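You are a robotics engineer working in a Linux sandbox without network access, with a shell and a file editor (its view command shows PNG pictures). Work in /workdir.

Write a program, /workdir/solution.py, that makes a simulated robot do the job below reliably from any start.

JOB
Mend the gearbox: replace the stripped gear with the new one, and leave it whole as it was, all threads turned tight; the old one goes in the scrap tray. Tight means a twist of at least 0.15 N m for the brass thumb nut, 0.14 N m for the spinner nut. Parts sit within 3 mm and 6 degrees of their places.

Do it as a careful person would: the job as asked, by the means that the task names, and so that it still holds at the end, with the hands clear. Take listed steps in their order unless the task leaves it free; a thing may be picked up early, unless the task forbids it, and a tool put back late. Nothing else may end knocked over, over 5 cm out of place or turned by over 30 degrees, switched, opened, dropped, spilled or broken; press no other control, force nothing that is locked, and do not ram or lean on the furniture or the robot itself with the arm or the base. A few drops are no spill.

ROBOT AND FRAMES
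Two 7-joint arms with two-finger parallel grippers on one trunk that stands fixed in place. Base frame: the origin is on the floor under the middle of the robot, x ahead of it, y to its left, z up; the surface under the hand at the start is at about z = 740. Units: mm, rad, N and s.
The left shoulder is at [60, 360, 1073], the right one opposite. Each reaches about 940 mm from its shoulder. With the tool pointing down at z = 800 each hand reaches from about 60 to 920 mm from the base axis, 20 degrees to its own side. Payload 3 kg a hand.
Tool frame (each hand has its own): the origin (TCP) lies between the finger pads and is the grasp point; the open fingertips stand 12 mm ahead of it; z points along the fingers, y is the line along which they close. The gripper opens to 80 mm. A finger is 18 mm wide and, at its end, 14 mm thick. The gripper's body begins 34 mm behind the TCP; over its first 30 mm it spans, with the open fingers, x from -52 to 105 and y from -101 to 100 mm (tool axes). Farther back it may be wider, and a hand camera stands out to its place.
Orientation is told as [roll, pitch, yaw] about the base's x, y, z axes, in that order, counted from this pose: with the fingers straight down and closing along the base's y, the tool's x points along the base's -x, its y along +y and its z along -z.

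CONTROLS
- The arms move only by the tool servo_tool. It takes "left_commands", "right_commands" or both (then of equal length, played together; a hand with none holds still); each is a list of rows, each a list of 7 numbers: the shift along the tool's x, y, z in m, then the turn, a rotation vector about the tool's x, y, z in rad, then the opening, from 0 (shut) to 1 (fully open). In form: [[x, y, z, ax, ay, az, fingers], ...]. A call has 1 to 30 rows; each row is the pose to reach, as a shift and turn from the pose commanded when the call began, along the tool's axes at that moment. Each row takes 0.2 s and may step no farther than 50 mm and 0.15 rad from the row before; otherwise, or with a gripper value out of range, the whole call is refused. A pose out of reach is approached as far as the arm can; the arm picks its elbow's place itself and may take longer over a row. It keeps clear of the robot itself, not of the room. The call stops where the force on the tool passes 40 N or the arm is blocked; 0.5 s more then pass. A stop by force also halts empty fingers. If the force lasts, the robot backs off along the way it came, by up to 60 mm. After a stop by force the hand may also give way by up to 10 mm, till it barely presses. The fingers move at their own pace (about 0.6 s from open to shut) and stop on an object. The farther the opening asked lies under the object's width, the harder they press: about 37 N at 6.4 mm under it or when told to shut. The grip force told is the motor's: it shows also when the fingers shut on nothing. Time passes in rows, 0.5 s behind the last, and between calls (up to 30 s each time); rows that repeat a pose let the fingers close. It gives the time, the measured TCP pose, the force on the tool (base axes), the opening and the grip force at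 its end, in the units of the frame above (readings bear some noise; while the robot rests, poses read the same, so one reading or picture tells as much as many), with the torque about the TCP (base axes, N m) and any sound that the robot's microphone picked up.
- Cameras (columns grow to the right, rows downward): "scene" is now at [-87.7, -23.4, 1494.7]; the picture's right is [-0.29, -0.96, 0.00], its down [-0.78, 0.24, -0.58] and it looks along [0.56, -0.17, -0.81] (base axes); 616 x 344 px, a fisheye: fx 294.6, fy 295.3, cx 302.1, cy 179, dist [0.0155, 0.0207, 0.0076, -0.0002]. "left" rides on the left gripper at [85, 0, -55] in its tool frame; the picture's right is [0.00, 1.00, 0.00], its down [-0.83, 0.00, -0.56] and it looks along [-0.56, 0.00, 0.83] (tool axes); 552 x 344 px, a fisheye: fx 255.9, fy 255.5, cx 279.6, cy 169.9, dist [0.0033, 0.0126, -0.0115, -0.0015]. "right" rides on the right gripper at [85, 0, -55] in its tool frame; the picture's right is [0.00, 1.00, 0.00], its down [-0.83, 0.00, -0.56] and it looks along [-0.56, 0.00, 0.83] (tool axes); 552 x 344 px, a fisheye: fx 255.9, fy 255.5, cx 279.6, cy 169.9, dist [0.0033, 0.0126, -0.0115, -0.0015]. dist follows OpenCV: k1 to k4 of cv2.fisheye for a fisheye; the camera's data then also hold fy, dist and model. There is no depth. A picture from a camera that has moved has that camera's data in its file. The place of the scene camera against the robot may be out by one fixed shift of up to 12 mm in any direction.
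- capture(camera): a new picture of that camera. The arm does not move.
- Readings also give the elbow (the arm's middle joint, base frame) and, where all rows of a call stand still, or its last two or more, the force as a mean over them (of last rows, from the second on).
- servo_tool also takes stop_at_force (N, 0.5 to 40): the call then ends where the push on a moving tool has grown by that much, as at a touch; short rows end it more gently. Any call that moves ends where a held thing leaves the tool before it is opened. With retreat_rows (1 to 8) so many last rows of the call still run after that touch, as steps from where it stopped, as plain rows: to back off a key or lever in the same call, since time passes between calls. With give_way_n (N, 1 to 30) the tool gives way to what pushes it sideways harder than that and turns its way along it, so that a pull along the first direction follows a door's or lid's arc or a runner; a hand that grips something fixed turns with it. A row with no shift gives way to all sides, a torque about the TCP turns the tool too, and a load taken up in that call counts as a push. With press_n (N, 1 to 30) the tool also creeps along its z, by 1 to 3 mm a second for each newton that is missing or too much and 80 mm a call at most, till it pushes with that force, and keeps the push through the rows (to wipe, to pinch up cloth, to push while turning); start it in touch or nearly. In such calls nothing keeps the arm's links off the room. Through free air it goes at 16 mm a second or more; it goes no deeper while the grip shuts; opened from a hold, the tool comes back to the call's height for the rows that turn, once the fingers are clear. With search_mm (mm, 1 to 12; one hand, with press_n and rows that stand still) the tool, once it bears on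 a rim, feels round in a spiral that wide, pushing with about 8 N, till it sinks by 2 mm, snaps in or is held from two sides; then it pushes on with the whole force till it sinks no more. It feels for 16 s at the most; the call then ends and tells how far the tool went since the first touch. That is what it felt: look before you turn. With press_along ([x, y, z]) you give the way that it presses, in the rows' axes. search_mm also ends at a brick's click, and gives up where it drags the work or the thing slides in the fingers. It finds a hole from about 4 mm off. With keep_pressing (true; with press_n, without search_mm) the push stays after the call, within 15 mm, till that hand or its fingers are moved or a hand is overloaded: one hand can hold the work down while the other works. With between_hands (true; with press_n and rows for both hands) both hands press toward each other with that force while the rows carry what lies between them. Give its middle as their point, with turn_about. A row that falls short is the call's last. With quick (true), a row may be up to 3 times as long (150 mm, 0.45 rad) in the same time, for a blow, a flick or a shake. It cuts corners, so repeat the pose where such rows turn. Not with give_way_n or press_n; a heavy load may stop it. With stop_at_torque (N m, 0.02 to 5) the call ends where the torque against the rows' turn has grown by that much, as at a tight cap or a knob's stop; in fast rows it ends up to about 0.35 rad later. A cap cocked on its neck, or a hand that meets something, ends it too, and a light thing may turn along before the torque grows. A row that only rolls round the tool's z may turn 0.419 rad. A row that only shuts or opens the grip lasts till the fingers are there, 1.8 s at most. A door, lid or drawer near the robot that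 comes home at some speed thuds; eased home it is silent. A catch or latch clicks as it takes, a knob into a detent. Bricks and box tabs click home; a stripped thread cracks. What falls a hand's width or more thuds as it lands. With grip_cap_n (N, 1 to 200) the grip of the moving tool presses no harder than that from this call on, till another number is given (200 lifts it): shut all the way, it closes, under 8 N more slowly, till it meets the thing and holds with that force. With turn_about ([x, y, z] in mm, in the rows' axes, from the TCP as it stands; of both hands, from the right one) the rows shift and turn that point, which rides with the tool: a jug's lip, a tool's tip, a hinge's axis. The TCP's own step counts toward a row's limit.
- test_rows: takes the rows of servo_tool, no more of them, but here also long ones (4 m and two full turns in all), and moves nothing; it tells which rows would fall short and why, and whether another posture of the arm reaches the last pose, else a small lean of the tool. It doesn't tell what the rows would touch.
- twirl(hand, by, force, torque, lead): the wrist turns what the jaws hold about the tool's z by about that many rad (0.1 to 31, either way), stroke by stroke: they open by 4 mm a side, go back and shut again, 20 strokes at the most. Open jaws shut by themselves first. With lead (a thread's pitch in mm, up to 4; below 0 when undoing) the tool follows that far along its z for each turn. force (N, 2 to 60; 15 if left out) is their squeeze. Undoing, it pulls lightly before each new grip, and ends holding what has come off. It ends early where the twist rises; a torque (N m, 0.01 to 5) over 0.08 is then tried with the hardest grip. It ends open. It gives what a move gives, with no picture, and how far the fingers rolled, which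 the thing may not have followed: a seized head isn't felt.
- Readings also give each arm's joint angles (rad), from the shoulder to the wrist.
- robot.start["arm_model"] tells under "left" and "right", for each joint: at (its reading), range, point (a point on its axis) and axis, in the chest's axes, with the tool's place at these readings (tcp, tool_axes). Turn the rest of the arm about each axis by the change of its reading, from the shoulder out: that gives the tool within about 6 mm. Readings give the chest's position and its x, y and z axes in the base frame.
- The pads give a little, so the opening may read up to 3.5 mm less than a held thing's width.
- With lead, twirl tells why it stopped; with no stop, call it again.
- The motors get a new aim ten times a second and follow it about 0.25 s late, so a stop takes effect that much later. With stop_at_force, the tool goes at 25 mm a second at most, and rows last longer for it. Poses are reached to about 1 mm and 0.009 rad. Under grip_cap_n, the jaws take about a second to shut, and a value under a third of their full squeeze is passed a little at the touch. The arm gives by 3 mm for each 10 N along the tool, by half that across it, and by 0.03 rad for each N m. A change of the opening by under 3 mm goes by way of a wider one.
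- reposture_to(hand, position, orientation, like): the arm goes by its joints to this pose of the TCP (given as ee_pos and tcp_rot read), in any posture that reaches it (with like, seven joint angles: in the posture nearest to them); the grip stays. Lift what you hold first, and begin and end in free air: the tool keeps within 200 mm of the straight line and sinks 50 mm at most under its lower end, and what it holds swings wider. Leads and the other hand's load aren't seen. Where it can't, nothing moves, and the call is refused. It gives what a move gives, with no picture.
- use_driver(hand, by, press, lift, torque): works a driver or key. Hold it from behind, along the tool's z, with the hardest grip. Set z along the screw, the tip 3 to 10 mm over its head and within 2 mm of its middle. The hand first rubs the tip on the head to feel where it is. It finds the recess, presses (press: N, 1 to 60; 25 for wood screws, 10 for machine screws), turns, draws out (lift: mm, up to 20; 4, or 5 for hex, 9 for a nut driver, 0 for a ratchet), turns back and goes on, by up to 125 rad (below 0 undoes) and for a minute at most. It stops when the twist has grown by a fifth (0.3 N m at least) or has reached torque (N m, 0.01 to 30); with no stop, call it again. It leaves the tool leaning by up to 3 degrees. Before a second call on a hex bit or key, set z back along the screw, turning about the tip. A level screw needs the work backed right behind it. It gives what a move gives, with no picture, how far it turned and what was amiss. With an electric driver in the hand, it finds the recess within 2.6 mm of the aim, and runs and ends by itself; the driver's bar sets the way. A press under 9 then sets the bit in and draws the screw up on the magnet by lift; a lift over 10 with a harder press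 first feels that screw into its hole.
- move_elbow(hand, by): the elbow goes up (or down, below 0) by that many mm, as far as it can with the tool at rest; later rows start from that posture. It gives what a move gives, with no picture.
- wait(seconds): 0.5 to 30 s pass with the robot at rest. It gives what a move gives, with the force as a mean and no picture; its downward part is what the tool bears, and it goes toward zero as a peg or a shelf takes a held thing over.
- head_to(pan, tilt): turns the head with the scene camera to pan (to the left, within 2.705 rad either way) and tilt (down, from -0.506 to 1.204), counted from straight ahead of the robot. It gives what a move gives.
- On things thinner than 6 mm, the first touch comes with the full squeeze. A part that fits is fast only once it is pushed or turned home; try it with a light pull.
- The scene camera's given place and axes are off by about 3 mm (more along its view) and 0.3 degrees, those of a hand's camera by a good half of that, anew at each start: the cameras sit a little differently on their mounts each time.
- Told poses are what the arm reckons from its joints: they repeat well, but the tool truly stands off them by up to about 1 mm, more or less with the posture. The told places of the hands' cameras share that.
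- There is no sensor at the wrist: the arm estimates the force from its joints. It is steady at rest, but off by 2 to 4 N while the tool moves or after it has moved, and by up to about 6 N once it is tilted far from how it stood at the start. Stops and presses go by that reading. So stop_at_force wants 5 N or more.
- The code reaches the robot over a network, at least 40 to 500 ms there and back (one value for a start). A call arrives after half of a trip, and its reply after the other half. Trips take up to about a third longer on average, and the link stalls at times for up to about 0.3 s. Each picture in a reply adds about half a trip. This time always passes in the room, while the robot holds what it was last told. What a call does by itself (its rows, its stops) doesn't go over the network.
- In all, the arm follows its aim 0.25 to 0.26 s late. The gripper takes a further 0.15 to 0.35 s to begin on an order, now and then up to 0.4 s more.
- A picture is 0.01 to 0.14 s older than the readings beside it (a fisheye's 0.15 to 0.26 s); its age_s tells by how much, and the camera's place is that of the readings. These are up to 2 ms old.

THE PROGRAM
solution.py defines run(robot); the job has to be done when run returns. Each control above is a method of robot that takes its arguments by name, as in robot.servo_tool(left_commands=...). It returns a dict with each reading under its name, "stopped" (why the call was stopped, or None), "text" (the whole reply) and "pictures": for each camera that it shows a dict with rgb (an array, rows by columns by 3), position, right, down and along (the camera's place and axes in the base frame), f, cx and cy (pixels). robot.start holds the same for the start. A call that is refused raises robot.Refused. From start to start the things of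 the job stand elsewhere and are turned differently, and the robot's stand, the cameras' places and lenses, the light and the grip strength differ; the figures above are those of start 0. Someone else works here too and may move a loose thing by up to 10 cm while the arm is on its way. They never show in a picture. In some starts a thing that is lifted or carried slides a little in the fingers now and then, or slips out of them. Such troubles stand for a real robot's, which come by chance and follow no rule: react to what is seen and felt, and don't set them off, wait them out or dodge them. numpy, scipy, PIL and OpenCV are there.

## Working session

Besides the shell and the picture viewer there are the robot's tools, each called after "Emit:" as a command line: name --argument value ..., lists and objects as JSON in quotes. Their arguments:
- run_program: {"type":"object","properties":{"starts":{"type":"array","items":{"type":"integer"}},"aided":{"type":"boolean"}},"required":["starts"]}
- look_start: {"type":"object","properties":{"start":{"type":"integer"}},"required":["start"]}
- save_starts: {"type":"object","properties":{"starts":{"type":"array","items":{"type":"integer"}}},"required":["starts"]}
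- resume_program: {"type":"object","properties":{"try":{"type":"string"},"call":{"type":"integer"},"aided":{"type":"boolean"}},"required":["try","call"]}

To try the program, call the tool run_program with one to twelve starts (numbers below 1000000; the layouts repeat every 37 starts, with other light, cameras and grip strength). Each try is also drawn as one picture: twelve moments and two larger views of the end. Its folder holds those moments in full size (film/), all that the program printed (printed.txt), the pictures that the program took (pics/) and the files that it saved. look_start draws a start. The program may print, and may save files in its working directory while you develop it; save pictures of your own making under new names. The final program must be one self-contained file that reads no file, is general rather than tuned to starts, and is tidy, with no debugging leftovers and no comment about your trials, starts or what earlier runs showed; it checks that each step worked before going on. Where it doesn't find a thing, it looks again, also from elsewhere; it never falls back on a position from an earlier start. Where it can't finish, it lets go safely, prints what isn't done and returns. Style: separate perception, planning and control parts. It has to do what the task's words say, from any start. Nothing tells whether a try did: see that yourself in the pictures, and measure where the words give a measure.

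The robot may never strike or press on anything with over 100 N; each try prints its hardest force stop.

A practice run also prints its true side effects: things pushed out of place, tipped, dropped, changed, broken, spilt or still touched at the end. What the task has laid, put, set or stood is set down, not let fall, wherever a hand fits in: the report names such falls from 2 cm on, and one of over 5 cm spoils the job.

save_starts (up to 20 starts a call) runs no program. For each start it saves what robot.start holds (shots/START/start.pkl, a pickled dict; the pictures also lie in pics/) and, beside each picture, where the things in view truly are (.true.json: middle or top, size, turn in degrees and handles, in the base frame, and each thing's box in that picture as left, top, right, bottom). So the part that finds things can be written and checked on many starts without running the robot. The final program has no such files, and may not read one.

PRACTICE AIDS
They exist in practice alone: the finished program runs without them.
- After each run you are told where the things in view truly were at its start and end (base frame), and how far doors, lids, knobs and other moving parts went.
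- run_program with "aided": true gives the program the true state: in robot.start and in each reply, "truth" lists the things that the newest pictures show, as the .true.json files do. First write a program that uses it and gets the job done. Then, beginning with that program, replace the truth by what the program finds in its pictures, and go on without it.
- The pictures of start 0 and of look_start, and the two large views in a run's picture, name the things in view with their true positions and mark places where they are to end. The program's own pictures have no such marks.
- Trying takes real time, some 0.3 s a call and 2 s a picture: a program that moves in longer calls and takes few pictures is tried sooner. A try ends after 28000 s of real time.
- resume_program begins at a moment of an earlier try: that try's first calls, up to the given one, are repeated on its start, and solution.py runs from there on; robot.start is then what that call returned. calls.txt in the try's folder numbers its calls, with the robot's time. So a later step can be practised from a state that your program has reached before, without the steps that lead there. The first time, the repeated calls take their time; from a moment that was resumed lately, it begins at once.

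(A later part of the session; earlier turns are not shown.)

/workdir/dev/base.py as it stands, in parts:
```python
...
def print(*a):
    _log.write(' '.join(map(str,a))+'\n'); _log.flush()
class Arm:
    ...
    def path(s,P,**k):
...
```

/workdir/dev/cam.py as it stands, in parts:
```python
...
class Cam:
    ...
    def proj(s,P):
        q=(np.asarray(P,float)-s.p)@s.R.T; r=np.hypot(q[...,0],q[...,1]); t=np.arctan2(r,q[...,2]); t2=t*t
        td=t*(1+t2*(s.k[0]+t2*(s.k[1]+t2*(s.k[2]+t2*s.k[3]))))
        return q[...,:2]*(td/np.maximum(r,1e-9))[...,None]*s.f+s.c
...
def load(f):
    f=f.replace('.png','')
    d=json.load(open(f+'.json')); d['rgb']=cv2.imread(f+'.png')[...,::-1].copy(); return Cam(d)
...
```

View /workdir/v/a.png

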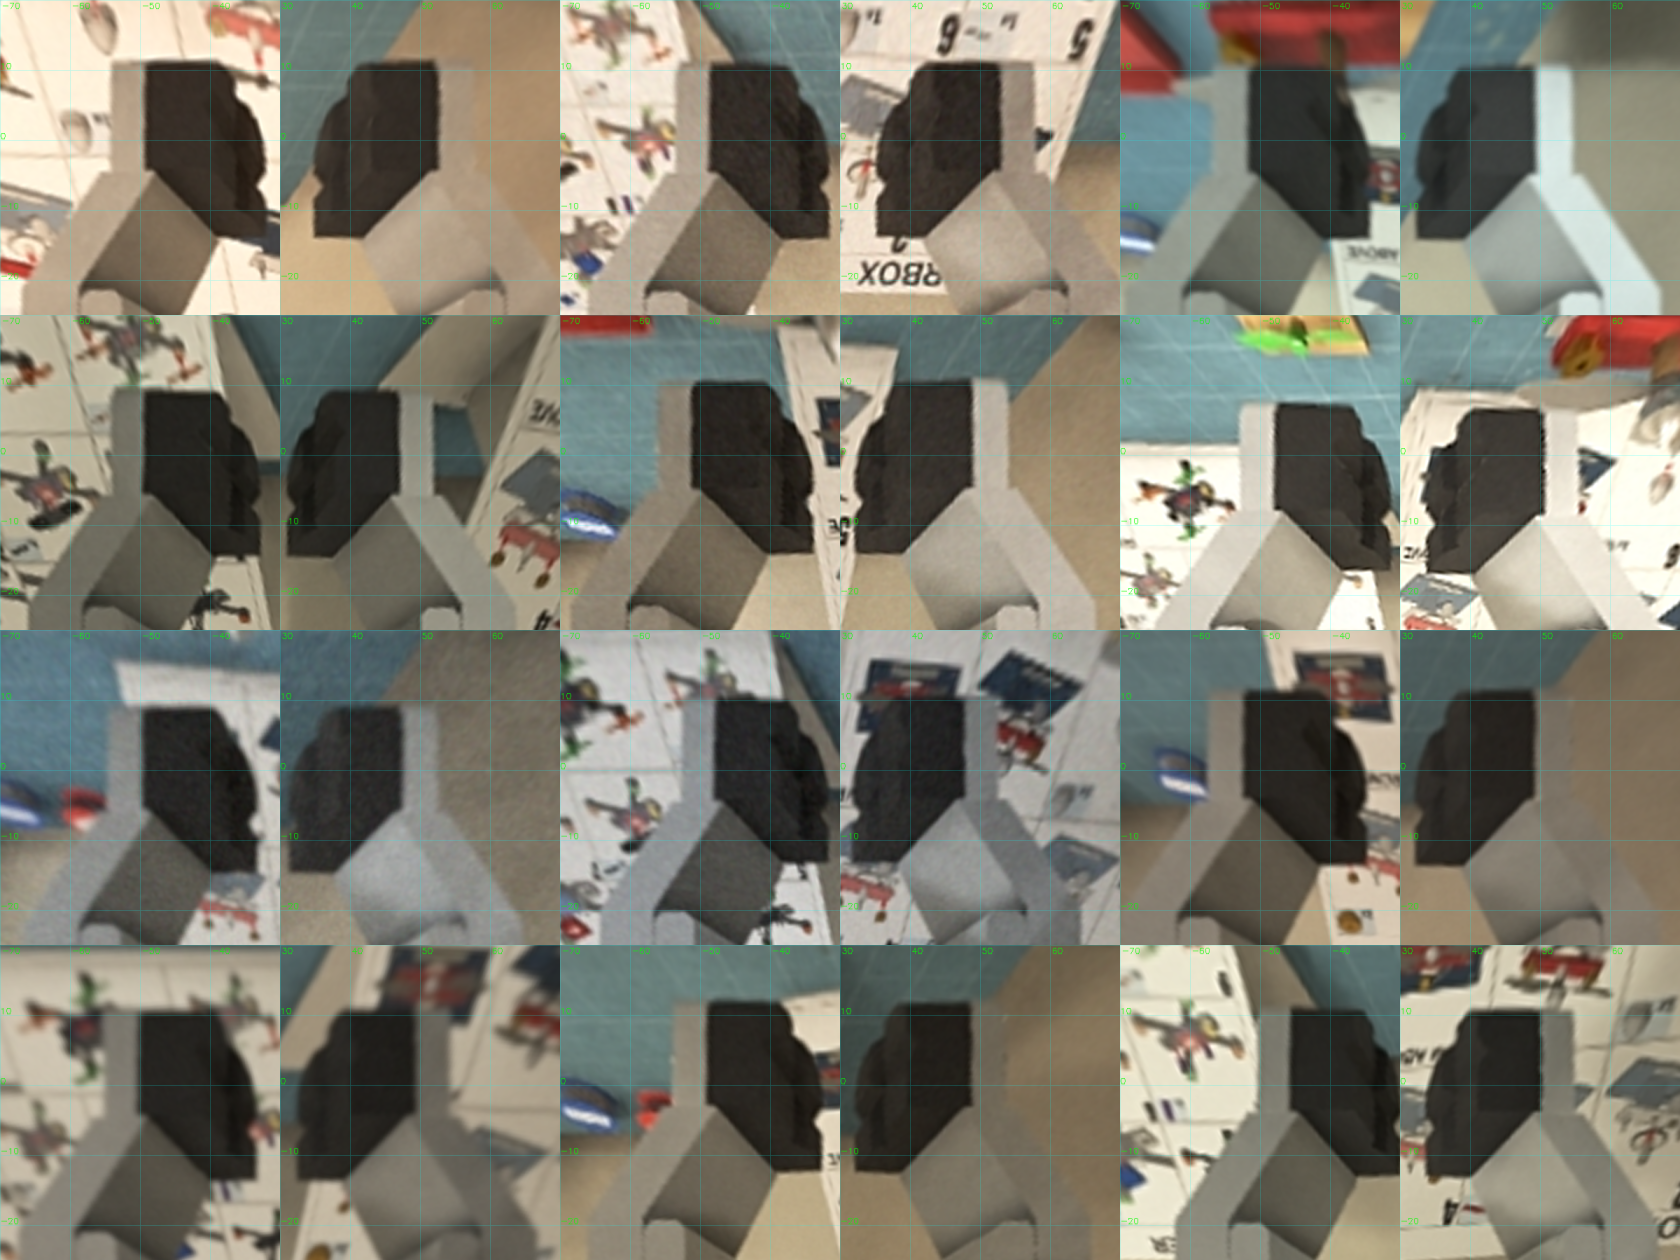

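```bash
cd /workdir; cat > /tmp/pad.py <<'E'
import sys,pickle; sys.path.insert(0,'dev')
from cam import *
from scipy.spatial.transform import Rotation as Rot
from scipy.ndimage import map_coordinates, gaussian_filter1d
from scipy.optimize import least_squares
np.set_printoptions(precision=3,suppress=True,linewidth=200)
R0=np.diag([-1.,1,-1])
cams=[]
for i in range(27):
    s=pickle.load(open(f'shots/{i}/start.pkl','rb'))
    for h in ('left','right'):
        c=Cam(s['pictures'][h]); R=Rot.from_euler('xyz',s[h+'_tcp_rot']).as_matrix()@R0; p=np.array(s[h+'_ee_pos'])
        c.p=np.array([85,0,-55.]); a=np.array([-0.5621,0,0.8271]); c.R=np.array([[0,1,0],[-a[2],0,a[0]],a]); c.g=np.sqrt(c.rgb.astype(float).mean(2)); cams.append(c)
def model(m):
    th,zt,zb,xf,xb=m; P=[];Q=[]
    for s in(-1,1):
        y=lambda v:s*(40+v)
        for a,b,out in (([xf,y(th),zb+2],[xf,y(th),zt-2],[0,s,0]),([xf,y(2.5),zt],[xf,y(th-1.5),zt],[0,0,1]),([xf-2,y(th),zb],[xb+2,y(th),zb],[0,s,0]),([xb,y(2),zb],[xb,y(th-2),zb],[-1,0,0])):
            for t in np.linspace(0,1,8):
                p=np.array(a)+t*(np.array(b)-np.array(a)); P.append(p); Q.append([p+(np.array(b)-np.array(a))*0.01,p+0.1*np.array(out)])
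    return np.array(P),np.array(Q)
def normals(c,P,Q,d):
    u=c.proj(P-d); t=c.proj(Q[:,0]-d)-u; o=c.proj(Q[:,1]-d)-u
    n=np.stack([-t[:,1],t[:,0]],1); n/=np.linalg.norm(n,axis=1)[:,None]; n*=np.sign((n*o).sum(1))[:,None]; return u,n
def samp(c,u): return map_coordinates(c.g,[u[...,1],u[...,0]],order=1)
m=np.array([10,11.,-5,9,-9]); P,Q=model(m); D=[]
al=np.array([-0.84,0,0.54]); pe=np.array([0.54,0,0.84])
for c in cams:
    u,n=normals(c,P,Q,0); G=np.array([a*al+b*pe+[0,y,0] for a in range(-6,7,2) for b in np.arange(-6,6.1,.5) for y in np.arange(-6,6.1,.5)])
    U=c.proj(P[None]-G[:,None]); sc=np.clip(samp(c,U+2*n)-samp(c,U-2*n),-2,2).mean(1); D.append(G[sc.argmax()])
D=np.array(D)
for it in range(4):
    P,Q=model(m); obs=[]
    for c,d in zip(cams,D):
        u,n=normals(c,P,Q,d); s=np.arange(-4,4.01,.25); v=samp(c,u[:,None]+s[None,:,None]*n[:,None])**2
        g=gaussian_filter1d(v,3,axis=1,order=1); k=g[:,4:-4].argmax(1)+4; r=np.arange(len(k))
        off=0.5*(g[r,k-1]-g[r,k+1])/np.minimum(g[r,k-1]-2*g[r,k]+g[r,k+1],-1e-6)
        obs.append((u+n*(s[k]+.25*np.clip(off,-1,1))[:,None],n))
    def res(x):
        P,_=model([x[0],x[1],x[2],9,x[3]]); d=x[4:].reshape(-1,3)
        return np.concatenate([((c.proj(P-di)-o)*n).sum(1)/0.3 for c,di,(o,n) in zip(cams,d,obs)]+[d.ravel()/2])
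    r=least_squares(res,np.r_[m[[0,1,2,4]],D.ravel()],loss='soft_l1',max_nfev=8); m=np.array([*r.x[:3],9,r.x[3]]); D=r.x[4:].reshape(-1,3)
    e=r.fun[:64*54].reshape(54,64)*0.3; print(m,np.median(np.abs(e)),D.mean(0),D.std(0))
print(np.median(e,0).reshape(8,8).mean(1)); print(D[:4]); print(np.abs(D).max(0)); print(np.median(np.abs(e),1))
E
time python3 /tmp/pad.py
```

```text
[ 10.63   10.395  -3.888   9.    -10.841] 0.23582389062246445 [ 1.673  0.024 -0.866] [1.327 0.961 1.614]
[ 10.601  10.4    -3.923   9.    -10.779] 0.15026259790605379 [ 1.651  0.035 -0.853] [1.279 0.963 1.643]
[ 10.306  10.212  -4.027   9.    -10.666] 0.14911227470599486 [ 1.197  0.033 -0.654] [1.26  0.957 1.625]
[  9.472   9.659  -4.347   9.    -10.344] 0.14757423229031316 [-0.083  0.032 -0.118] [1.239 0.942 1.597]
[-0.032  0.032  0.017  0.021  0.011 -0.006 -0.04  -0.001]
[[-2.426 -1.251  0.451]
 [-1.399 -1.821  0.108]
 [-1.727  0.927  0.456]
 [ 1.4    1.714 -1.34 ]]
[2.887 2.716 4.698]
[0.164 0.144 0.135 0.148 0.089 0.288 0.098 0.146 0.076 0.14  0.114 0.207 0.129 0.167 0.138 0.165 0.133 0.188 0.116 0.148 0.108 0.081 0.089 0.202 0.225 0.221 0.138 0.087 0.202 0.114 0.233 0.161 0.188
 0.158 0.128 0.142 0.136 0.109 0.243 0.1   0.195 0.183 0.247 0.149 0.187 0.124 0.213 0.182 0.213 0.104 0.223 0.138 0.116 0.161]
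real	0m15.344s
user	0m18.422s
sys	0m0.471s
```

```bash
cd /workdir; cat > dev/p_head.py <<'E'
"""Mend the gearbox: strip it down, swap the gear and build it up again.

Perception measures things in the camera pictures, planning picks hands, postures and
resting places, control moves the hands, and the job ties the steps together.
Lengths are in mm, angles in rad, and positions in the base frame unless stated.
"""
from dataclasses import dataclass, replace

import cv2
import numpy as np
from scipy.ndimage import gaussian_filter1d, map_coordinates
from scipy.optimize import least_squares
from scipy.spatial.transform import Rotation

TABLE = 740.0
UP = np.array([0.0, 0.0, 1.0])
TOOL_DOWN = np.diag([-1.0, 1.0, -1.0])


@dataclass(frozen=True)
class Part:
    """A part of the gearbox; heights count from its own underside, seat from the table."""
    name: str
    width: float
    height: float
    grip: float
    seat: float
    pitch: float = 0.0
    thread: float = 0.0
    torque: float = 0.0


GEAR = Part("gear", width=16, height=46, grip=38, seat=68)
GUARD = Part("guard", width=36, height=8, grip=13.3, seat=82)
NUT = Part("thumb nut", width=23, height=14, grip=15, seat=90, pitch=0.8, thread=5.2, torque=0.15)
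PROPELLER = Part("propeller", width=18, height=10, grip=13, seat=114)
SPINNER = Part("spinner nut", width=27, height=32, grip=14, seat=124, pitch=1.0, thread=6.4, torque=0.14)

GEAR_RADIUS = 29.0
STUD_OFFSET = 56.0
SHAFT_TOP = 136.0
GUARD_GRIP_OFFSET = 34.0
BOARD_TOP = 9.0
RAIL_TOP = 15.0


class Trouble(Exception):
    """A step has failed for good."""


def heading(angle):
    return np.array([np.cos(angle), np.sin(angle)])


def wrap(angle, period=2 * np.pi):
    return (angle + period / 2) % period - period / 2


def at(xy, z):
    return np.array([xy[0], xy[1], z], float)


@dataclass(frozen=True)
class Pose:
    """A tool pose: yaw about the vertical (not wrapped), then pitch about the closing line."""
    pos: np.ndarray
    yaw: float = 0.0
    pitch: float = 0.0

    @property
    def axes(self):
        return Rotation.from_euler("yz", [self.pitch, self.yaw]).as_matrix() @ TOOL_DOWN

    def shifted(self, by):
        return replace(self, pos=self.pos + by)

    def at_height(self, z):
        return replace(self, pos=at(self.pos, z))

    def towards(self, other, share):
        return Pose(self.pos + share * (other.pos - self.pos),
                    self.yaw + share * (other.yaw - self.yaw),
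                    self.pitch + share * (other.pitch - self.pitch))


E
cat > dev/p_ctrl.py <<'E'
# ----------------------------------------------------------------------------------------
# Control
# ----------------------------------------------------------------------------------------

MAX_ROWS = 30
FULL_OPENING = 80.0


class Hand:
    """One arm: keeps the commanded pose, plays straight moves and holds the last readings."""

    def __init__(self, robot, side):
        self.robot, self.side = robot, side
        self.shoulder = np.add(robot.start["chest position"],
                               robot.start["arm_model"][side]["point"][0])
        self.read(robot.start)
        self.aim = Pose(self.pos, wrap(self.rot[2]))
        self.opening = min(self.width, FULL_OPENING)

    def read(self, reply):
        self.pos = np.array(reply[self.side + "_ee_pos"], float)
        self.rot = np.array(reply[self.side + "_tcp_rot"], float)
        self.width = reply[self.side + "_gripper_width"]
        self.stopped = reply["stopped"]

    @property
    def axes(self):
        return Rotation.from_euler("xyz", self.rot).as_matrix() @ TOOL_DOWN

    def adopt_reading(self):
        """Take the measured pose as the commanded one, as the robot does after a stop."""
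        self.aim = Pose(self.pos, self.aim.yaw + wrap(self.rot[2] - self.aim.yaw), self.aim.pitch)

    def play(self, steps, **options):
        """Run one call through the steps, each a pose and an opening."""
        start, rows, turn = self.aim, [], np.zeros(3)
        for pose, opening in steps:
            nearest = Rotation.from_matrix(start.axes.T @ pose.axes).as_rotvec()
            angle = max(np.linalg.norm(nearest), 1e-9)
            turn = min((nearest * (1 + 2 * np.pi * k / angle) for k in (0, -1, 1)),
                       key=lambda option: np.linalg.norm(option - turn))
            shift = start.axes.T @ (pose.pos - start.pos) / 1000
            rows.append([float(v) for v in (*shift, *turn, opening / FULL_OPENING)])
        self.read(self.robot.servo_tool(**{self.side + "_commands": rows}, **options))
        self.aim, self.opening = steps[-1]
        if self.stopped:
            line = self.aim.pos - start.pos
            share = (self.pos - start.pos) @ line / max(line @ line, 1e-9)
            self.aim = start.towards(self.aim, float(np.clip(share, 0, 1)))
        if np.linalg.norm(self.pos - self.aim.pos) > 8 or abs(wrap(self.rot[2] - self.aim.yaw)) > 0.05:
            self.stopped = self.stopped or "fell short"
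            self.aim = steps[-1][0]
            self.adopt_reading()

    @staticmethod
    def line(start, end, step=40.0):
        """Poses along a straight move, each within one row's reach of the one before."""
        distance = np.linalg.norm(end.pos - start.pos)
        rolls_only = distance < 6 and start.pitch == end.pitch == 0
        turn = abs(end.yaw - start.yaw) + abs(end.pitch - start.pitch)
        count = max(1, int(np.ceil(max(distance / step, turn / (0.41 if rolls_only else 0.14)))))
        return [start.towards(end, (i + 1) / count) for i in range(count)]

    def try_move(self, pose, opening=None, step=40.0, **options):
        """Go straight to the pose; tells whether the move ran to its end."""
        opening = self.opening if opening is None else opening
        poses = self.line(self.aim, pose, step)
        for first in range(0, len(poses), MAX_ROWS):
            self.play([(p, opening) for p in poses[first:first + MAX_ROWS]], **options)
            if self.stopped:
                return False
        return True

    def move(self, pose, opening=None, step=40.0):
        if not self.try_move(pose, opening, step):
            raise Trouble(f"the {self.side} hand was stopped: {self.stopped}")

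    def set_opening(self, opening):
        self.play([(self.aim, opening)])

    def regrip(self, pose, opening):
        """Open, go to the pose close by and shut there."""
        steps = [(p, opening) for p in [self.aim] + self.line(self.aim, pose) + [pose]]
        self.play(steps + [(pose, 0.0)])

    def holds(self, part):
        return self.opening == 0 and part.width - 4 < self.width < part.width + 1.5

    def feel_down(self, z, step=2.0, force=6.0):
        """Sink towards the height z; tells whether something was met on the way.

        The force estimate is noisy, so a stop counts only if a second push gains nothing.
        """
        stop = None
        for _ in range(6):
            if self.try_move(self.aim.at_height(z), step=step, stop_at_force=force):
                return self.pos[2] > z + 1.2
            stop = self.pos[2]
            self.move(self.aim.at_height(stop - 1.8))
            blocked = self.pos[2] > stop - 0.7
            self.aim_at_rest()
            if blocked:
                return True
        return True

    def aim_at_rest(self):
        """Stop pressing along the vertical."""
        self.move(self.aim.at_height(self.pos[2]))

    def twirl(self, by, torque, lead):
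        self.read(self.robot.twirl(hand=self.side, by=by, force=60, torque=torque, lead=lead))
        reason = self.stopped
        self.adopt_reading()
        self.opening = self.width
        return reason


E
cat > dev/p_dbg.py <<'E'


import json as _json
np.set_printoptions(precision=2, suppress=True, linewidth=220)
_log = open('log.txt', 'w'); _meta = open('meta.jsonl', 'w'); _last = {}
def LOG(*a):
    _log.write('%7.1f ' % _last.get('time', 0) + ' '.join(map(str, a)) + '\n'); _log.flush()
def TRUTH(name):
    return [t for t in _last.get('truth', []) if name in t['name'] and 'centre' in t]
class Spy:
    def __init__(s, r):
        s._r = r; s.start = r.start; s.Refused = r.Refused; _last.update(r.start); s.n = 0
    def __getattr__(s, name):
        f = getattr(s._r, name)
        def call(**k):
            import sys
            o = f(**k); s.n += 1
            fr = sys._getframe(1); names = []
            while fr and len(names) < 9:
                names.append(fr.f_code.co_name); fr = fr.f_back
            names = [n for n in names if n not in ('play', 'try_move', 'run', '_run')]
            if 'time' in o: _last.update({a: b for a, b in o.items() if a != 'truth'})
            if 'truth' in o: _last['truth'] = o['truth']
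            h = k.get('hand') or k.get('camera') or ('right' if 'right_commands' in k else 'left')
            if name == 'capture':
                _meta.write(_json.dumps({'n': s.n, 'camera': h, 'by': names, **{a: b for a, b in _last.items() if a.endswith(('ee_pos', 'tcp_rot', 'width')) or a in ('truth', 'time')}}) + '\n'); _meta.flush()
                LOG('#%d' % s.n, 'capture', h, '<'.join(names[:4])); return o
            if name in ('test_rows', 'head_to'):
                LOG('#%d' % s.n, name, o.get('text', '')[:200].replace('\n', '|')); return o
            p = np.array(o[h + '_ee_pos']); near = ''
            if o[h + '_gripper_force'] > 3:
                for t in o.get('truth', []):
                    if 'centre' in t and np.linalg.norm(np.array(t['centre']) - p) < 45 and 'board' not in t['name'] and 'tray' not in t['name']:
                        near += ' {%s %s y%.0f t%s}' % (t['name'].replace('slow flyer ', '').replace('brass thumb ', '')[:8], np.round(np.array(t['centre']) - p, 1), t['yaw'], t['tilt'])
            ex = {a: b for a, b in o.items() if not a.startswith(('left', 'right', 'chest', 'head', 'text', 'truth', 'pictures', 'time')) and b}
            if 'stopped' in ex: ex['stopped'] = ex['stopped'][:90]
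            LOG('#%d' % s.n, '<'.join(names[:3]), h[0], p, o[h + '_tcp_rot'], 'F', o[h + '_wrist_force'], 'Tz', o[h + '_ft_torque'][2], 'w', o[h + '_gripper_width'], 'g%.0f' % o[h + '_gripper_force'],
                'j3 %.1f j7 %.1f' % (o[h + '_joint angles'][2], o[h + '_joint angles'][6]), near, ex or '')
            return o
        return call
_run = run
def run(robot):
    try:
        _run(Spy(robot))
    except Exception:
        import traceback; LOG(traceback.format_exc()); print(traceback.format_exc()[-600:])
E
cat > dev/j1.py <<'E'
def azimuth(hand, xy):
    return float(np.arctan2(xy[1] - hand.shoulder[1], xy[0] - hand.shoulder[0]))

class Job:
    def __init__(self, robot):
        self.robot = robot
        self.left, self.right = Hand(robot, 'left'), Hand(robot, 'right')
    def snap(self, h=None):
        self.robot.capture(camera=(h or self.left).side)
    def true(self, name, near=None):
        T = TRUTH(name)
        if near is not None: T.sort(key=lambda t: np.linalg.norm(np.array(t['centre'][:2]) - near))
        return T[0]
    def travel(self, h, pose, z, opening=None):
        if h.aim.pos[2] < z - 1: h.move(h.aim.at_height(z), step=25)
        h.move(pose.at_height(z), opening)
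        if pose.pos[2] != z: h.move(pose, step=30)
    def centre(self, h, part, pose, fixed):
        gap = part.width + 12
        h.regrip(replace(pose, yaw=pose.yaw - np.pi / 2), gap) if False else None
        h.set_opening(0)
        if fixed: pose = replace(pose, pos=at(h.pos, pose.pos[2]))
        h.regrip(replace(pose, yaw=pose.yaw - np.pi / 2), gap)
        if fixed: h.move(replace(h.aim, pos=at(h.pos, pose.pos[2])))
        if not h.holds(part): raise Trouble('no grip')
    def stroke(self, h, xy):
        a = azimuth(h, xy); return a - 3.0, a + 1.5
    def unscrew(self, part, xy):
        h = self.left; lo, hi = self.stroke(h, xy); z = TABLE + part.seat + part.grip
        self.travel(h, Pose(at(xy - [25, 0], z + 55), 0), 930, part.width + 16); self.snap()
        h.move(Pose(at(xy, z + 55), lo + np.pi / 2)); h.move(h.aim.at_height(z), step=15)
        self.centre(h, part, h.aim, True)
        rise = part.pitch * (hi - lo) / 2 / np.pi; seen = []
        for i in range(16):
            z0 = h.pos[2]; seen.append(h.pos[:2]); c = np.mean(seen[-4:], 0)
            top = Pose(at(c, z0 + rise), hi)
            h.play([(p, 0.0) for p in h.line(h.aim, top)] + [(top.shifted(3 * UP), 0.0)])
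            seen.append(h.pos[:2]); LOG('rise', h.pos[2] - z0)
            if h.pos[2] - z0 > rise + 1.8: break
            z += h.pos[2] - z0
            h.regrip(Pose(at(c, z), lo), part.width + 8)
        else: raise Trouble('not off')
        c = np.mean(seen[:-1], 0); LOG('axis', c, 'strokes', i + 1)
        h.move(h.aim.at_height(z + 18), step=10); h.move(replace(h.aim, yaw=0)); self.snap()
        return c
    def put(self, h, part, pose, z):
        self.travel(h, pose.shifted(12 * UP), z); self.snap(h)
        LOG('touch', h.feel_down(pose.pos[2] - 5, step=2.5), h.pos[2] - pose.pos[2])
        h.set_opening(part.width + 12); h.move(h.aim.shifted(55 * UP), step=25)
    def take(self, h, part, name, near, yaw, surface, z, off=0, round=True):
        self.travel(h, Pose(at(near - 25 * heading(yaw) + off * heading(yaw), surface + part.grip + 60), yaw), z, part.width + 20); self.snap(h)
        t = self.true(name, near); xy = np.array(t['centre'][:2]) + off * heading(yaw)
        if not round: yaw += wrap(np.radians(t['yaw']) - yaw, np.pi)
        pose = Pose(at(xy, surface + part.grip), yaw)
        h.move(pose.shifted(45 * UP)); h.move(pose, step=15)
        if round: self.centre(h, part, pose, False)
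        else: h.set_opening(0)
        self.snap(h)
    def lift_off(self, part, pose, top):
        h = self.left
        self.travel(h, pose.at_height(top), top, part.width + 14); h.move(pose, step=12); h.set_opening(0); self.snap()
        pose = replace(pose, pos=at(h.pos, pose.pos[2])); h.move(pose.at_height(top), step=6); self.snap()
        return pose
    def slide_on(self, part, pose, start, z):
        h = self.left
        self.travel(h, pose.at_height(start), z); self.snap()
        for i in range(6):
            h.feel_down(pose.pos[2] - 3, step=2.5); LOG('slide', part.name, h.pos[2] - pose.pos[2])
            if h.pos[2] < pose.pos[2] + 1.5: break
            self.snap()
            if part is GEAR and h.pos[2] < pose.pos[2] + 12:
                h.move(h.aim.shifted(-1.5 * UP)); h.move(replace(h.aim, yaw=h.aim.yaw + 0.06), step=1)
            else:
                h.move(h.aim.shifted(2 * UP)); h.move(replace(h.aim, pos=at(pose.pos[:2] + 0.8 * heading(i * 1.57), h.aim.pos[2])))
        else: raise Trouble('not on')
        self.snap(); h.set_opening(part.width + 10); h.move(h.aim.at_height(z), step=20); self.snap()
    def screw_on(self, part, xy):
        h = self.left; lo, hi = self.stroke(h, xy); seat = TABLE + part.seat + part.grip
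        self.travel(h, Pose(at(xy, seat + part.thread + 12), 0), 915); self.snap()
        h.move(replace(h.aim, yaw=hi))
        h.feel_down(seat + part.thread - 3, step=1.5); LOG('contact', h.pos[2] - seat)
        z0 = h.pos[2]; sink = part.pitch * (hi - lo) / 2 / np.pi
        h.move(h.aim.at_height(z0 - 1.5)); h.move(Pose(at(xy, z0 - 1.5 - sink), lo)); z1 = h.pos[2]
        h.move(h.aim.at_height(z1 + 3)); LOG('start', z1 - z0, 'pull', h.pos[2] - z1)
        if h.pos[2] - z1 > 1.5: raise Trouble('not engaged')
        z = z1; stalls = 0
        for i in range(16):
            h.regrip(Pose(at(xy, max(z, seat)), hi), part.width + 8); z0 = h.pos[2]
            h.move(Pose(at(xy, z0 + 0.6), lo)); LOG('sink', h.pos[2] - z0, [(t['centre'], t['yaw']) for t in [self.true(part.name, xy)]])
            if h.pos[2] - z0 > -0.1: stalls += 1
            else: z -= sink
            if stalls == 2: break
        h.regrip(Pose(at(xy, seat), (lo + hi) / 2), part.width + 8)
        LOG('twirl', h.twirl(2, part.torque + 0.03, part.pitch), self.true(part.name, xy))
        h.move(h.aim.at_height(930), step=20); h.move(Pose(at(xy - [25, 0], 930), 0)); self.snap()
    def mend(self):
        L, R = self.left, self.right
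        R.move(Pose(np.array([520, -220, 1100.]), 0)); self.snap(R)
        g = np.array(self.true('gear guard')['centre'][:2])
        L.move(Pose(np.array([520, g[1] + 100, 1100.]), 0)); self.snap()
        b = np.array(self.true('drive parts')['centre'][:2])
        L.move(Pose(at(g - [110, 0], 950), 0)); self.snap()
        L.move(Pose(at(g + [-40, 70], 960), -1.2)); self.snap()
        L.move(Pose(at(g + [-40, -40], 960), 1.0)); self.snap()
        board = TABLE + BOARD_TOP; X = -np.pi / 2
        c = self.unscrew(SPINNER, g)
        self.put(L, SPINNER, Pose(at(b + [-90, 0], board + SPINNER.grip), 0), 915)
        prop = self.lift_off(PROPELLER, Pose(at(c, TABLE + PROPELLER.seat + PROPELLER.grip), X), 905)
        self.put(L, PROPELLER, Pose(at(b + [-40, 0], board + PROPELLER.grip), X), 905)
        studs = []
        for s in (1, -1):
            studs.append(self.unscrew(NUT, c + [0, s * STUD_OFFSET]))
            self.put(L, NUT, Pose(at(b + [-90, s * 60], board + NUT.grip), X), 905)
        guard = self.lift_off(GUARD, Pose(at(c + [0, -GUARD_GRIP_OFFSET], TABLE + GUARD.seat + GUARD.grip), X), 900)
        self.put(L, GUARD, Pose(at(b + [14, -GUARD_GRIP_OFFSET], TABLE + RAIL_TOP + GUARD.grip), X), 900)
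        gear = self.lift_off(GEAR, Pose(at(c, TABLE + GEAR.seat + GEAR.grip), 0), 925)
        new = np.array(self.true('new gear')['centre'][:2]) if TRUTH('new gear') else NEW
        relay = np.array([600., new[1] + 110])
        self.put(L, GEAR, Pose(at(relay, TABLE + GEAR.grip), 0), 925)
        self.take(L, GEAR, 'new gear', new, 0, TABLE, 900)
        self.slide_on(GEAR, gear, 920, 925)
        self.take(L, GUARD, 'gear guard', b + [14, 0], X, TABLE + RAIL_TOP, 900, GUARD_GRIP_OFFSET, False)
        self.slide_on(GUARD, guard, 874, 900)
        for s, stud in zip((1, -1), studs):
            self.take(L, NUT, 'brass', b + [-90, s * 60], 0, board, 905)
            self.screw_on(NUT, stud)
        self.take(L, PROPELLER, 'slow flyer', b + [-40, 0], X, board, 905, 0, False)
        self.slide_on(PROPELLER, prop, 895, 905)
        self.take(L, SPINNER, 'spinner', b + [-90, 0], 0, board, 915)
        self.screw_on(SPINNER, c)

def run(robot):
    global NEW
    NEW = np.array(TRUTH('new gear')[0]['centre'][:2])
    Job(robot).mend()
E
cat dev/p_head.py dev/p_ctrl.py dev/j1.py dev/p_dbg.py > solution.py; python3 -c "import ast;ast.parse(open('solution.py').read())"
```

```text
(no output)
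```

Emit:
run_program --starts '[0,1,3,5,13,17]' --aided true

```text
start 0: the program ran to its end; ended at 769 s after 348 calls; force stops 0; side effects: none; picture: runs/013_start0/film.png
truly, at the start (base frame, mm): new gear middle [609.0, 88.0, 763.0], turned 159.0 degrees; gear guard middle [750.0, 100.0, 826.0], turned -90.0 degrees; slow flyer propeller middle [750.0, 100.0, 859.0], turned -90.0 degrees; brass thumb nut middle [750.0, 156.0, 837.0], turned -90.0 degrees; brass thumb nut middle [750.0, 44.0, 837.0], turned -90.0 degrees; spinner nut middle [750.0, 100.0, 880.0], turned -90.0 degrees; stripped gear middle [750.0, 100.0, 831.0], turned -90.0 degrees; scrap tray top [703.0, -136.0, 744.0], turned 118.0 degrees; drive parts board middle [730.0, 365.0, 752.0], turned -90.0 degrees; scrap tray middle [703.0, -136.0, 754.0], turned 118.0 degrees
truly, at the end (base frame, mm): new gear middle [750.0, 100.0, 831.0], turned -109.0 degrees; gear guard middle [750.0, 100.0, 826.0], turned -90.0 degrees; slow flyer propeller middle [750.0, 100.0, 859.0], turned -90.0 degrees; brass thumb nut middle [750.0, 156.0, 837.0], turned 42.0 degrees; brass thumb nut middle [750.0, 44.0, 837.0], turned 41.0 degrees; spinner nut middle [750.0, 100.0, 881.0], turned 161.0 degrees; stripped gear middle [600.0, 198.0, 763.0], turned -90.0 degrees; scrap tray top [703.0, -136.0, 744.0], turned 118.0 degrees; leaflet middle [941.0, -28.0, 873.0], turned -92.0 degrees; scrap tray middle [703.0, -136.0, 754.0], turned 118.0 degrees; drive parts board middle [730.0, 364.0, 752.0], turned -90.0 degrees; quad propeller middle [656.0, -460.0, 763.0], turned -90.0 degrees

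start 1: the program ran to its end; ended at 835 s after 350 calls; force stops 0; side effects: none; picture: runs/013_start1/film.png
truly, at the start (base frame, mm): new gear middle [672.0, 103.0, 763.0], turned -45.0 degrees; gear guard middle [750.0, 250.0, 826.0], turned -90.0 degrees; slow flyer propeller middle [750.0, 250.0, 859.0], turned -90.0 degrees; brass thumb nut middle [750.0, 306.0, 837.0], turned -90.0 degrees; brass thumb nut middle [750.0, 194.0, 837.0], turned -90.0 degrees; spinner nut middle [750.0, 250.0, 880.0], turned -90.0 degrees; stripped gear middle [750.0, 250.0, 831.0], turned -90.0 degrees; scrap tray top [810.0, -5.0, 744.0], turned -90.0 degrees; quad propeller middle [656.0, -310.0, 763.0], turned -90.0 degrees; quad propeller middle [712.0, -310.0, 763.0], turned -90.0 degrees; quad propeller middle [768.0, -310.0, 763.0], turned -90.0 degrees; propeller board middle [740.0, -310.0, 752.0], turned -90.0 degrees; scrap tray middle [810.0, -5.0, 754.0], turned -90.0 degrees; quad propeller middle [824.0, -310.0, 763.0], turned -90.0 degrees; drive parts board middle [730.0, 515.0, 752.0], turned -90.0 degrees
truly, at the end (base frame, mm): new gear middle [750.0, 250.0, 831.0], turned 45.0 degrees; gear guard middle [750.0, 250.0, 826.0], turned -90.0 degrees; slow flyer propeller middle [750.0, 250.0, 859.0], turned -90.0 degrees; brass thumb nut middle [750.0, 306.0, 837.0], turned 36.0 degrees; brass thumb nut middle [750.0, 194.0, 837.0], turned 38.0 degrees; spinner nut middle [750.0, 250.0, 881.0], turned 164.0 degrees; stripped gear middle [600.0, 213.0, 763.0], turned -90.0 degrees; scrap tray top [810.0, -5.0, 744.0], turned -90.0 degrees; leaflet middle [1012.0, 351.0, 873.0], turned -100.0 degrees; drive parts board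 middle [730.0, 515.0, 752.0], turned -90.0 degrees; scrap tray middle [810.0, -5.0, 754.0], turned -90.0 degrees; quad propeller middle [656.0, -310.0, 763.0], turned -90.0 degrees; quad propeller middle [712.0, -310.0, 763.0], turned -90.0 degrees; propeller board middle [740.0, -310.0, 752.0], turned -90.0 degrees; quad propeller middle [768.0, -310.0, 763.0], turned -90.0 degrees

start 3: the program ran to its end; ended at 783 s after 341 calls; force stops 0; side effects: none; picture: runs/013_start3/film.png
truly, at the start (base frame, mm): new gear middle [648.0, 177.0, 763.0], turned -72.0 degrees; gear guard middle [750.0, 100.0, 826.0], turned -90.0 degrees; slow flyer propeller middle [750.0, 100.0, 859.0], turned -90.0 degrees; brass thumb nut middle [750.0, 156.0, 837.0], turned -90.0 degrees; brass thumb nut middle [750.0, 44.0, 837.0], turned -90.0 degrees; spinner nut middle [750.0, 100.0, 880.0], turned -90.0 degrees; stripped gear middle [750.0, 100.0, 831.0], turned -90.0 degrees; scrap tray top [810.0, -155.0, 744.0], turned -90.0 degrees; quad propeller middle [656.0, -460.0, 763.0], turned -90.0 degrees; quad propeller middle [712.0, -460.0, 763.0], turned -90.0 degrees; scrap tray middle [810.0, -155.0, 754.0], turned -90.0 degrees; quad propeller middle [768.0, -460.0, 763.0], turned -90.0 degrees; propeller board middle [740.0, -460.0, 752.0], turned -90.0 degrees; drive parts board middle [730.0, 365.0, 752.0], turned -90.0 degrees; quad propeller middle [824.0, -460.0, 763.0], turned -90.0 degrees
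truly, at the end (base frame, mm): new gear middle [750.0, 99.0, 831.0], turned 20.0 degrees; gear guard middle [750.0, 100.0, 826.0], turned -90.0 degrees; slow flyer propeller middle [750.0, 100.0, 859.0], turned -90.0 degrees; brass thumb nut middle [750.0, 156.0, 837.0], turned 47.0 degrees; brass thumb nut middle [750.0, 44.0, 837.0], turned 35.0 degrees; spinner nut middle [750.0, 100.0, 881.0], turned 161.0 degrees; stripped gear middle [573.0, 294.0, 767.0], turned -82.0 degrees; scrap tray top [810.0, -155.0, 744.0], turned -90.0 degrees; drive parts board middle [728.0, 365.0, 752.0], turned -90.0 degrees; scrap tray middle [810.0, -155.0, 754.0], turned -90.0 degrees; leaflet middle [1046.0, 109.0, 873.0], turned -95.0 degrees; quad propeller middle [656.0, -460.0, 763.0], turned -90.0 degrees

start 5: the program ran to its end; ended at 815 s after 365 calls; force stops 0; side effects: none; picture: runs/013_start5/film.png
truly, at the start (base frame, mm): new gear middle [618.0, 12.0, 763.0], turned -116.0 degrees; gear guard middle [750.0, 100.0, 826.0], turned -90.0 degrees; slow flyer propeller middle [750.0, 100.0, 859.0], turned -90.0 degrees; brass thumb nut middle [750.0, 156.0, 837.0], turned -90.0 degrees; brass thumb nut middle [750.0, 44.0, 837.0], turned -90.0 degrees; spinner nut middle [750.0, 100.0, 880.0], turned -90.0 degrees; stripped gear middle [750.0, 100.0, 831.0], turned -90.0 degrees; scrap tray top [810.0, -155.0, 744.0], turned -90.0 degrees; drive parts board middle [730.0, 365.0, 752.0], turned -90.0 degrees; scrap tray middle [810.0, -155.0, 754.0], turned -90.0 degrees
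truly, at the end (base frame, mm): new gear middle [750.0, 99.0, 831.0], turned -23.0 degrees; gear guard middle [750.0, 99.0, 826.0], turned -90.0 degrees; slow flyer propeller middle [750.0, 99.0, 859.0], turned -90.0 degrees; brass thumb nut middle [750.0, 156.0, 837.0], turned 42.0 degrees; brass thumb nut middle [750.0, 44.0, 837.0], turned 34.0 degrees; spinner nut middle [750.0, 100.0, 881.0], turned 171.0 degrees; stripped gear middle [601.0, 122.0, 763.0], turned -90.0 degrees; scrap tray top [810.0, -155.0, 744.0], turned -90.0 degrees; drive parts board middle [726.0, 365.0, 752.0], turned -90.0 degrees; scrap tray middle [810.0, -155.0, 754.0], turned -90.0 degrees; leaflet middle [1037.0, 174.0, 873.0], turned -80.0 degrees; quad propeller middle [656.0, -460.0, 763.0], turned -90.0 degrees

start 13: the program ran to its end; ended at 3 s after 4 calls; force stops 0; side effects: none; picture: runs/013_start13/film.png
truly, at the start (base frame, mm): new gear middle [653.0, 17.0, 763.0], turned -85.0 degrees; gear guard middle [800.0, 100.0, 826.0], turned -90.0 degrees; slow flyer propeller middle [800.0, 100.0, 859.0], turned -90.0 degrees; brass thumb nut middle [800.0, 156.0, 837.0], turned -90.0 degrees; brass thumb nut middle [800.0, 44.0, 837.0], turned -90.0 degrees; spinner nut middle [800.0, 100.0, 880.0], turned -90.0 degrees; stripped gear middle [800.0, 100.0, 831.0], turned -90.0 degrees; scrap tray top [704.0, -190.0, 744.0], turned 174.0 degrees; scrap tray middle [704.0, -190.0, 754.0], turned 174.0 degrees; quad propeller middle [706.0, -460.0, 763.0], turned -90.0 degrees
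truly, at the end (base frame, mm): new gear middle [653.0, 17.0, 763.0], turned -85.0 degrees; gear guard middle [800.0, 100.0, 826.0], turned -90.0 degrees; slow flyer propeller middle [800.0, 100.0, 859.0], turned -90.0 degrees; brass thumb nut middle [800.0, 156.0, 837.0], turned -90.0 degrees; brass thumb nut middle [800.0, 44.0, 837.0], turned -90.0 degrees; spinner nut middle [800.0, 100.0, 880.0], turned -90.0 degrees; stripped gear middle [800.0, 100.0, 831.0], turned -90.0 degrees; scrap tray top [704.0, -190.0, 744.0], turned 174.0 degrees; scrap tray middle [704.0, -190.0, 754.0], turned 174.0 degrees
Traceback (most recent call last):
  File "solution.py", line 381, in run
    _run(Spy(robot))
    ~~~~^^^^^^^^^^^^
  File "solution.py", line 337, in run
    Job(robot).mend()
    ~~~~~~~~~~~~~~~^^
  File "solution.py", line 303, in mend
    b = np.array(self.true('drive parts')['centre'][:2])
                 ~~~~~~~~~^^^^^^^^^^^^^^^
  File "solution.py", line 215, in true
    return T[0]
           ~^^^
IndexError: list index out of range

start 17: the program ran to its end; ended at 2 s after 4 calls; force stops 0; side effects: none; picture: runs/013_start17/film.png
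truly, at the start (base frame, mm): new gear middle [644.0, 32.0, 763.0], turned -27.0 degrees; gear guard middle [800.0, 200.0, 826.0], turned -90.0 degrees; slow flyer propeller middle [800.0, 200.0, 859.0], turned -90.0 degrees; brass thumb nut middle [800.0, 256.0, 837.0], turned -90.0 degrees; brass thumb nut middle [800.0, 144.0, 837.0], turned -90.0 degrees; spinner nut middle [800.0, 200.0, 880.0], turned -90.0 degrees; stripped gear middle [800.0, 200.0, 831.0], turned -90.0 degrees; scrap tray top [860.0, -55.0, 744.0], turned -90.0 degrees; quad propeller middle [706.0, -360.0, 763.0], turned -90.0 degrees; quad propeller middle [762.0, -360.0, 763.0], turned -90.0 degrees; propeller board middle [790.0, -360.0, 752.0], turned -90.0 degrees; quad propeller middle [818.0, -360.0, 763.0], turned -90.0 degrees
truly, at the end (base frame, mm): new gear middle [644.0, 32.0, 763.0], turned -27.0 degrees; gear guard middle [800.0, 200.0, 826.0], turned -90.0 degrees; slow flyer propeller middle [800.0, 200.0, 859.0], turned -90.0 degrees; brass thumb nut middle [800.0, 256.0, 837.0], turned -90.0 degrees; brass thumb nut middle [800.0, 144.0, 837.0], turned -90.0 degrees; spinner nut middle [800.0, 200.0, 880.0], turned -90.0 degrees; stripped gear middle [800.0, 200.0, 831.0], turned -90.0 degrees; scrap tray top [860.0, -55.0, 744.0], turned -90.0 degrees; quad propeller middle [706.0, -360.0, 763.0], turned -90.0 degrees; quad propeller middle [762.0, -360.0, 763.0], turned -90.0 degrees
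Traceback (most recent call last):
  File "solution.py", line 381, in run
    _run(Spy(robot))
    ~~~~^^^^^^^^^^^^
  File "solution.py", line 337, in run
    Job(robot).mend()
    ~~~~~~~~~~~~~~~^^
  File "solution.py", line 303, in mend
    b = np.array(self.true('drive parts')['centre'][:2])
                 ~~~~~~~~~^^^^^^^^^^^^^^^
  File "solution.py", line 215, in true
    return T[0]
           ~^^^
IndexError: list index out of range
```

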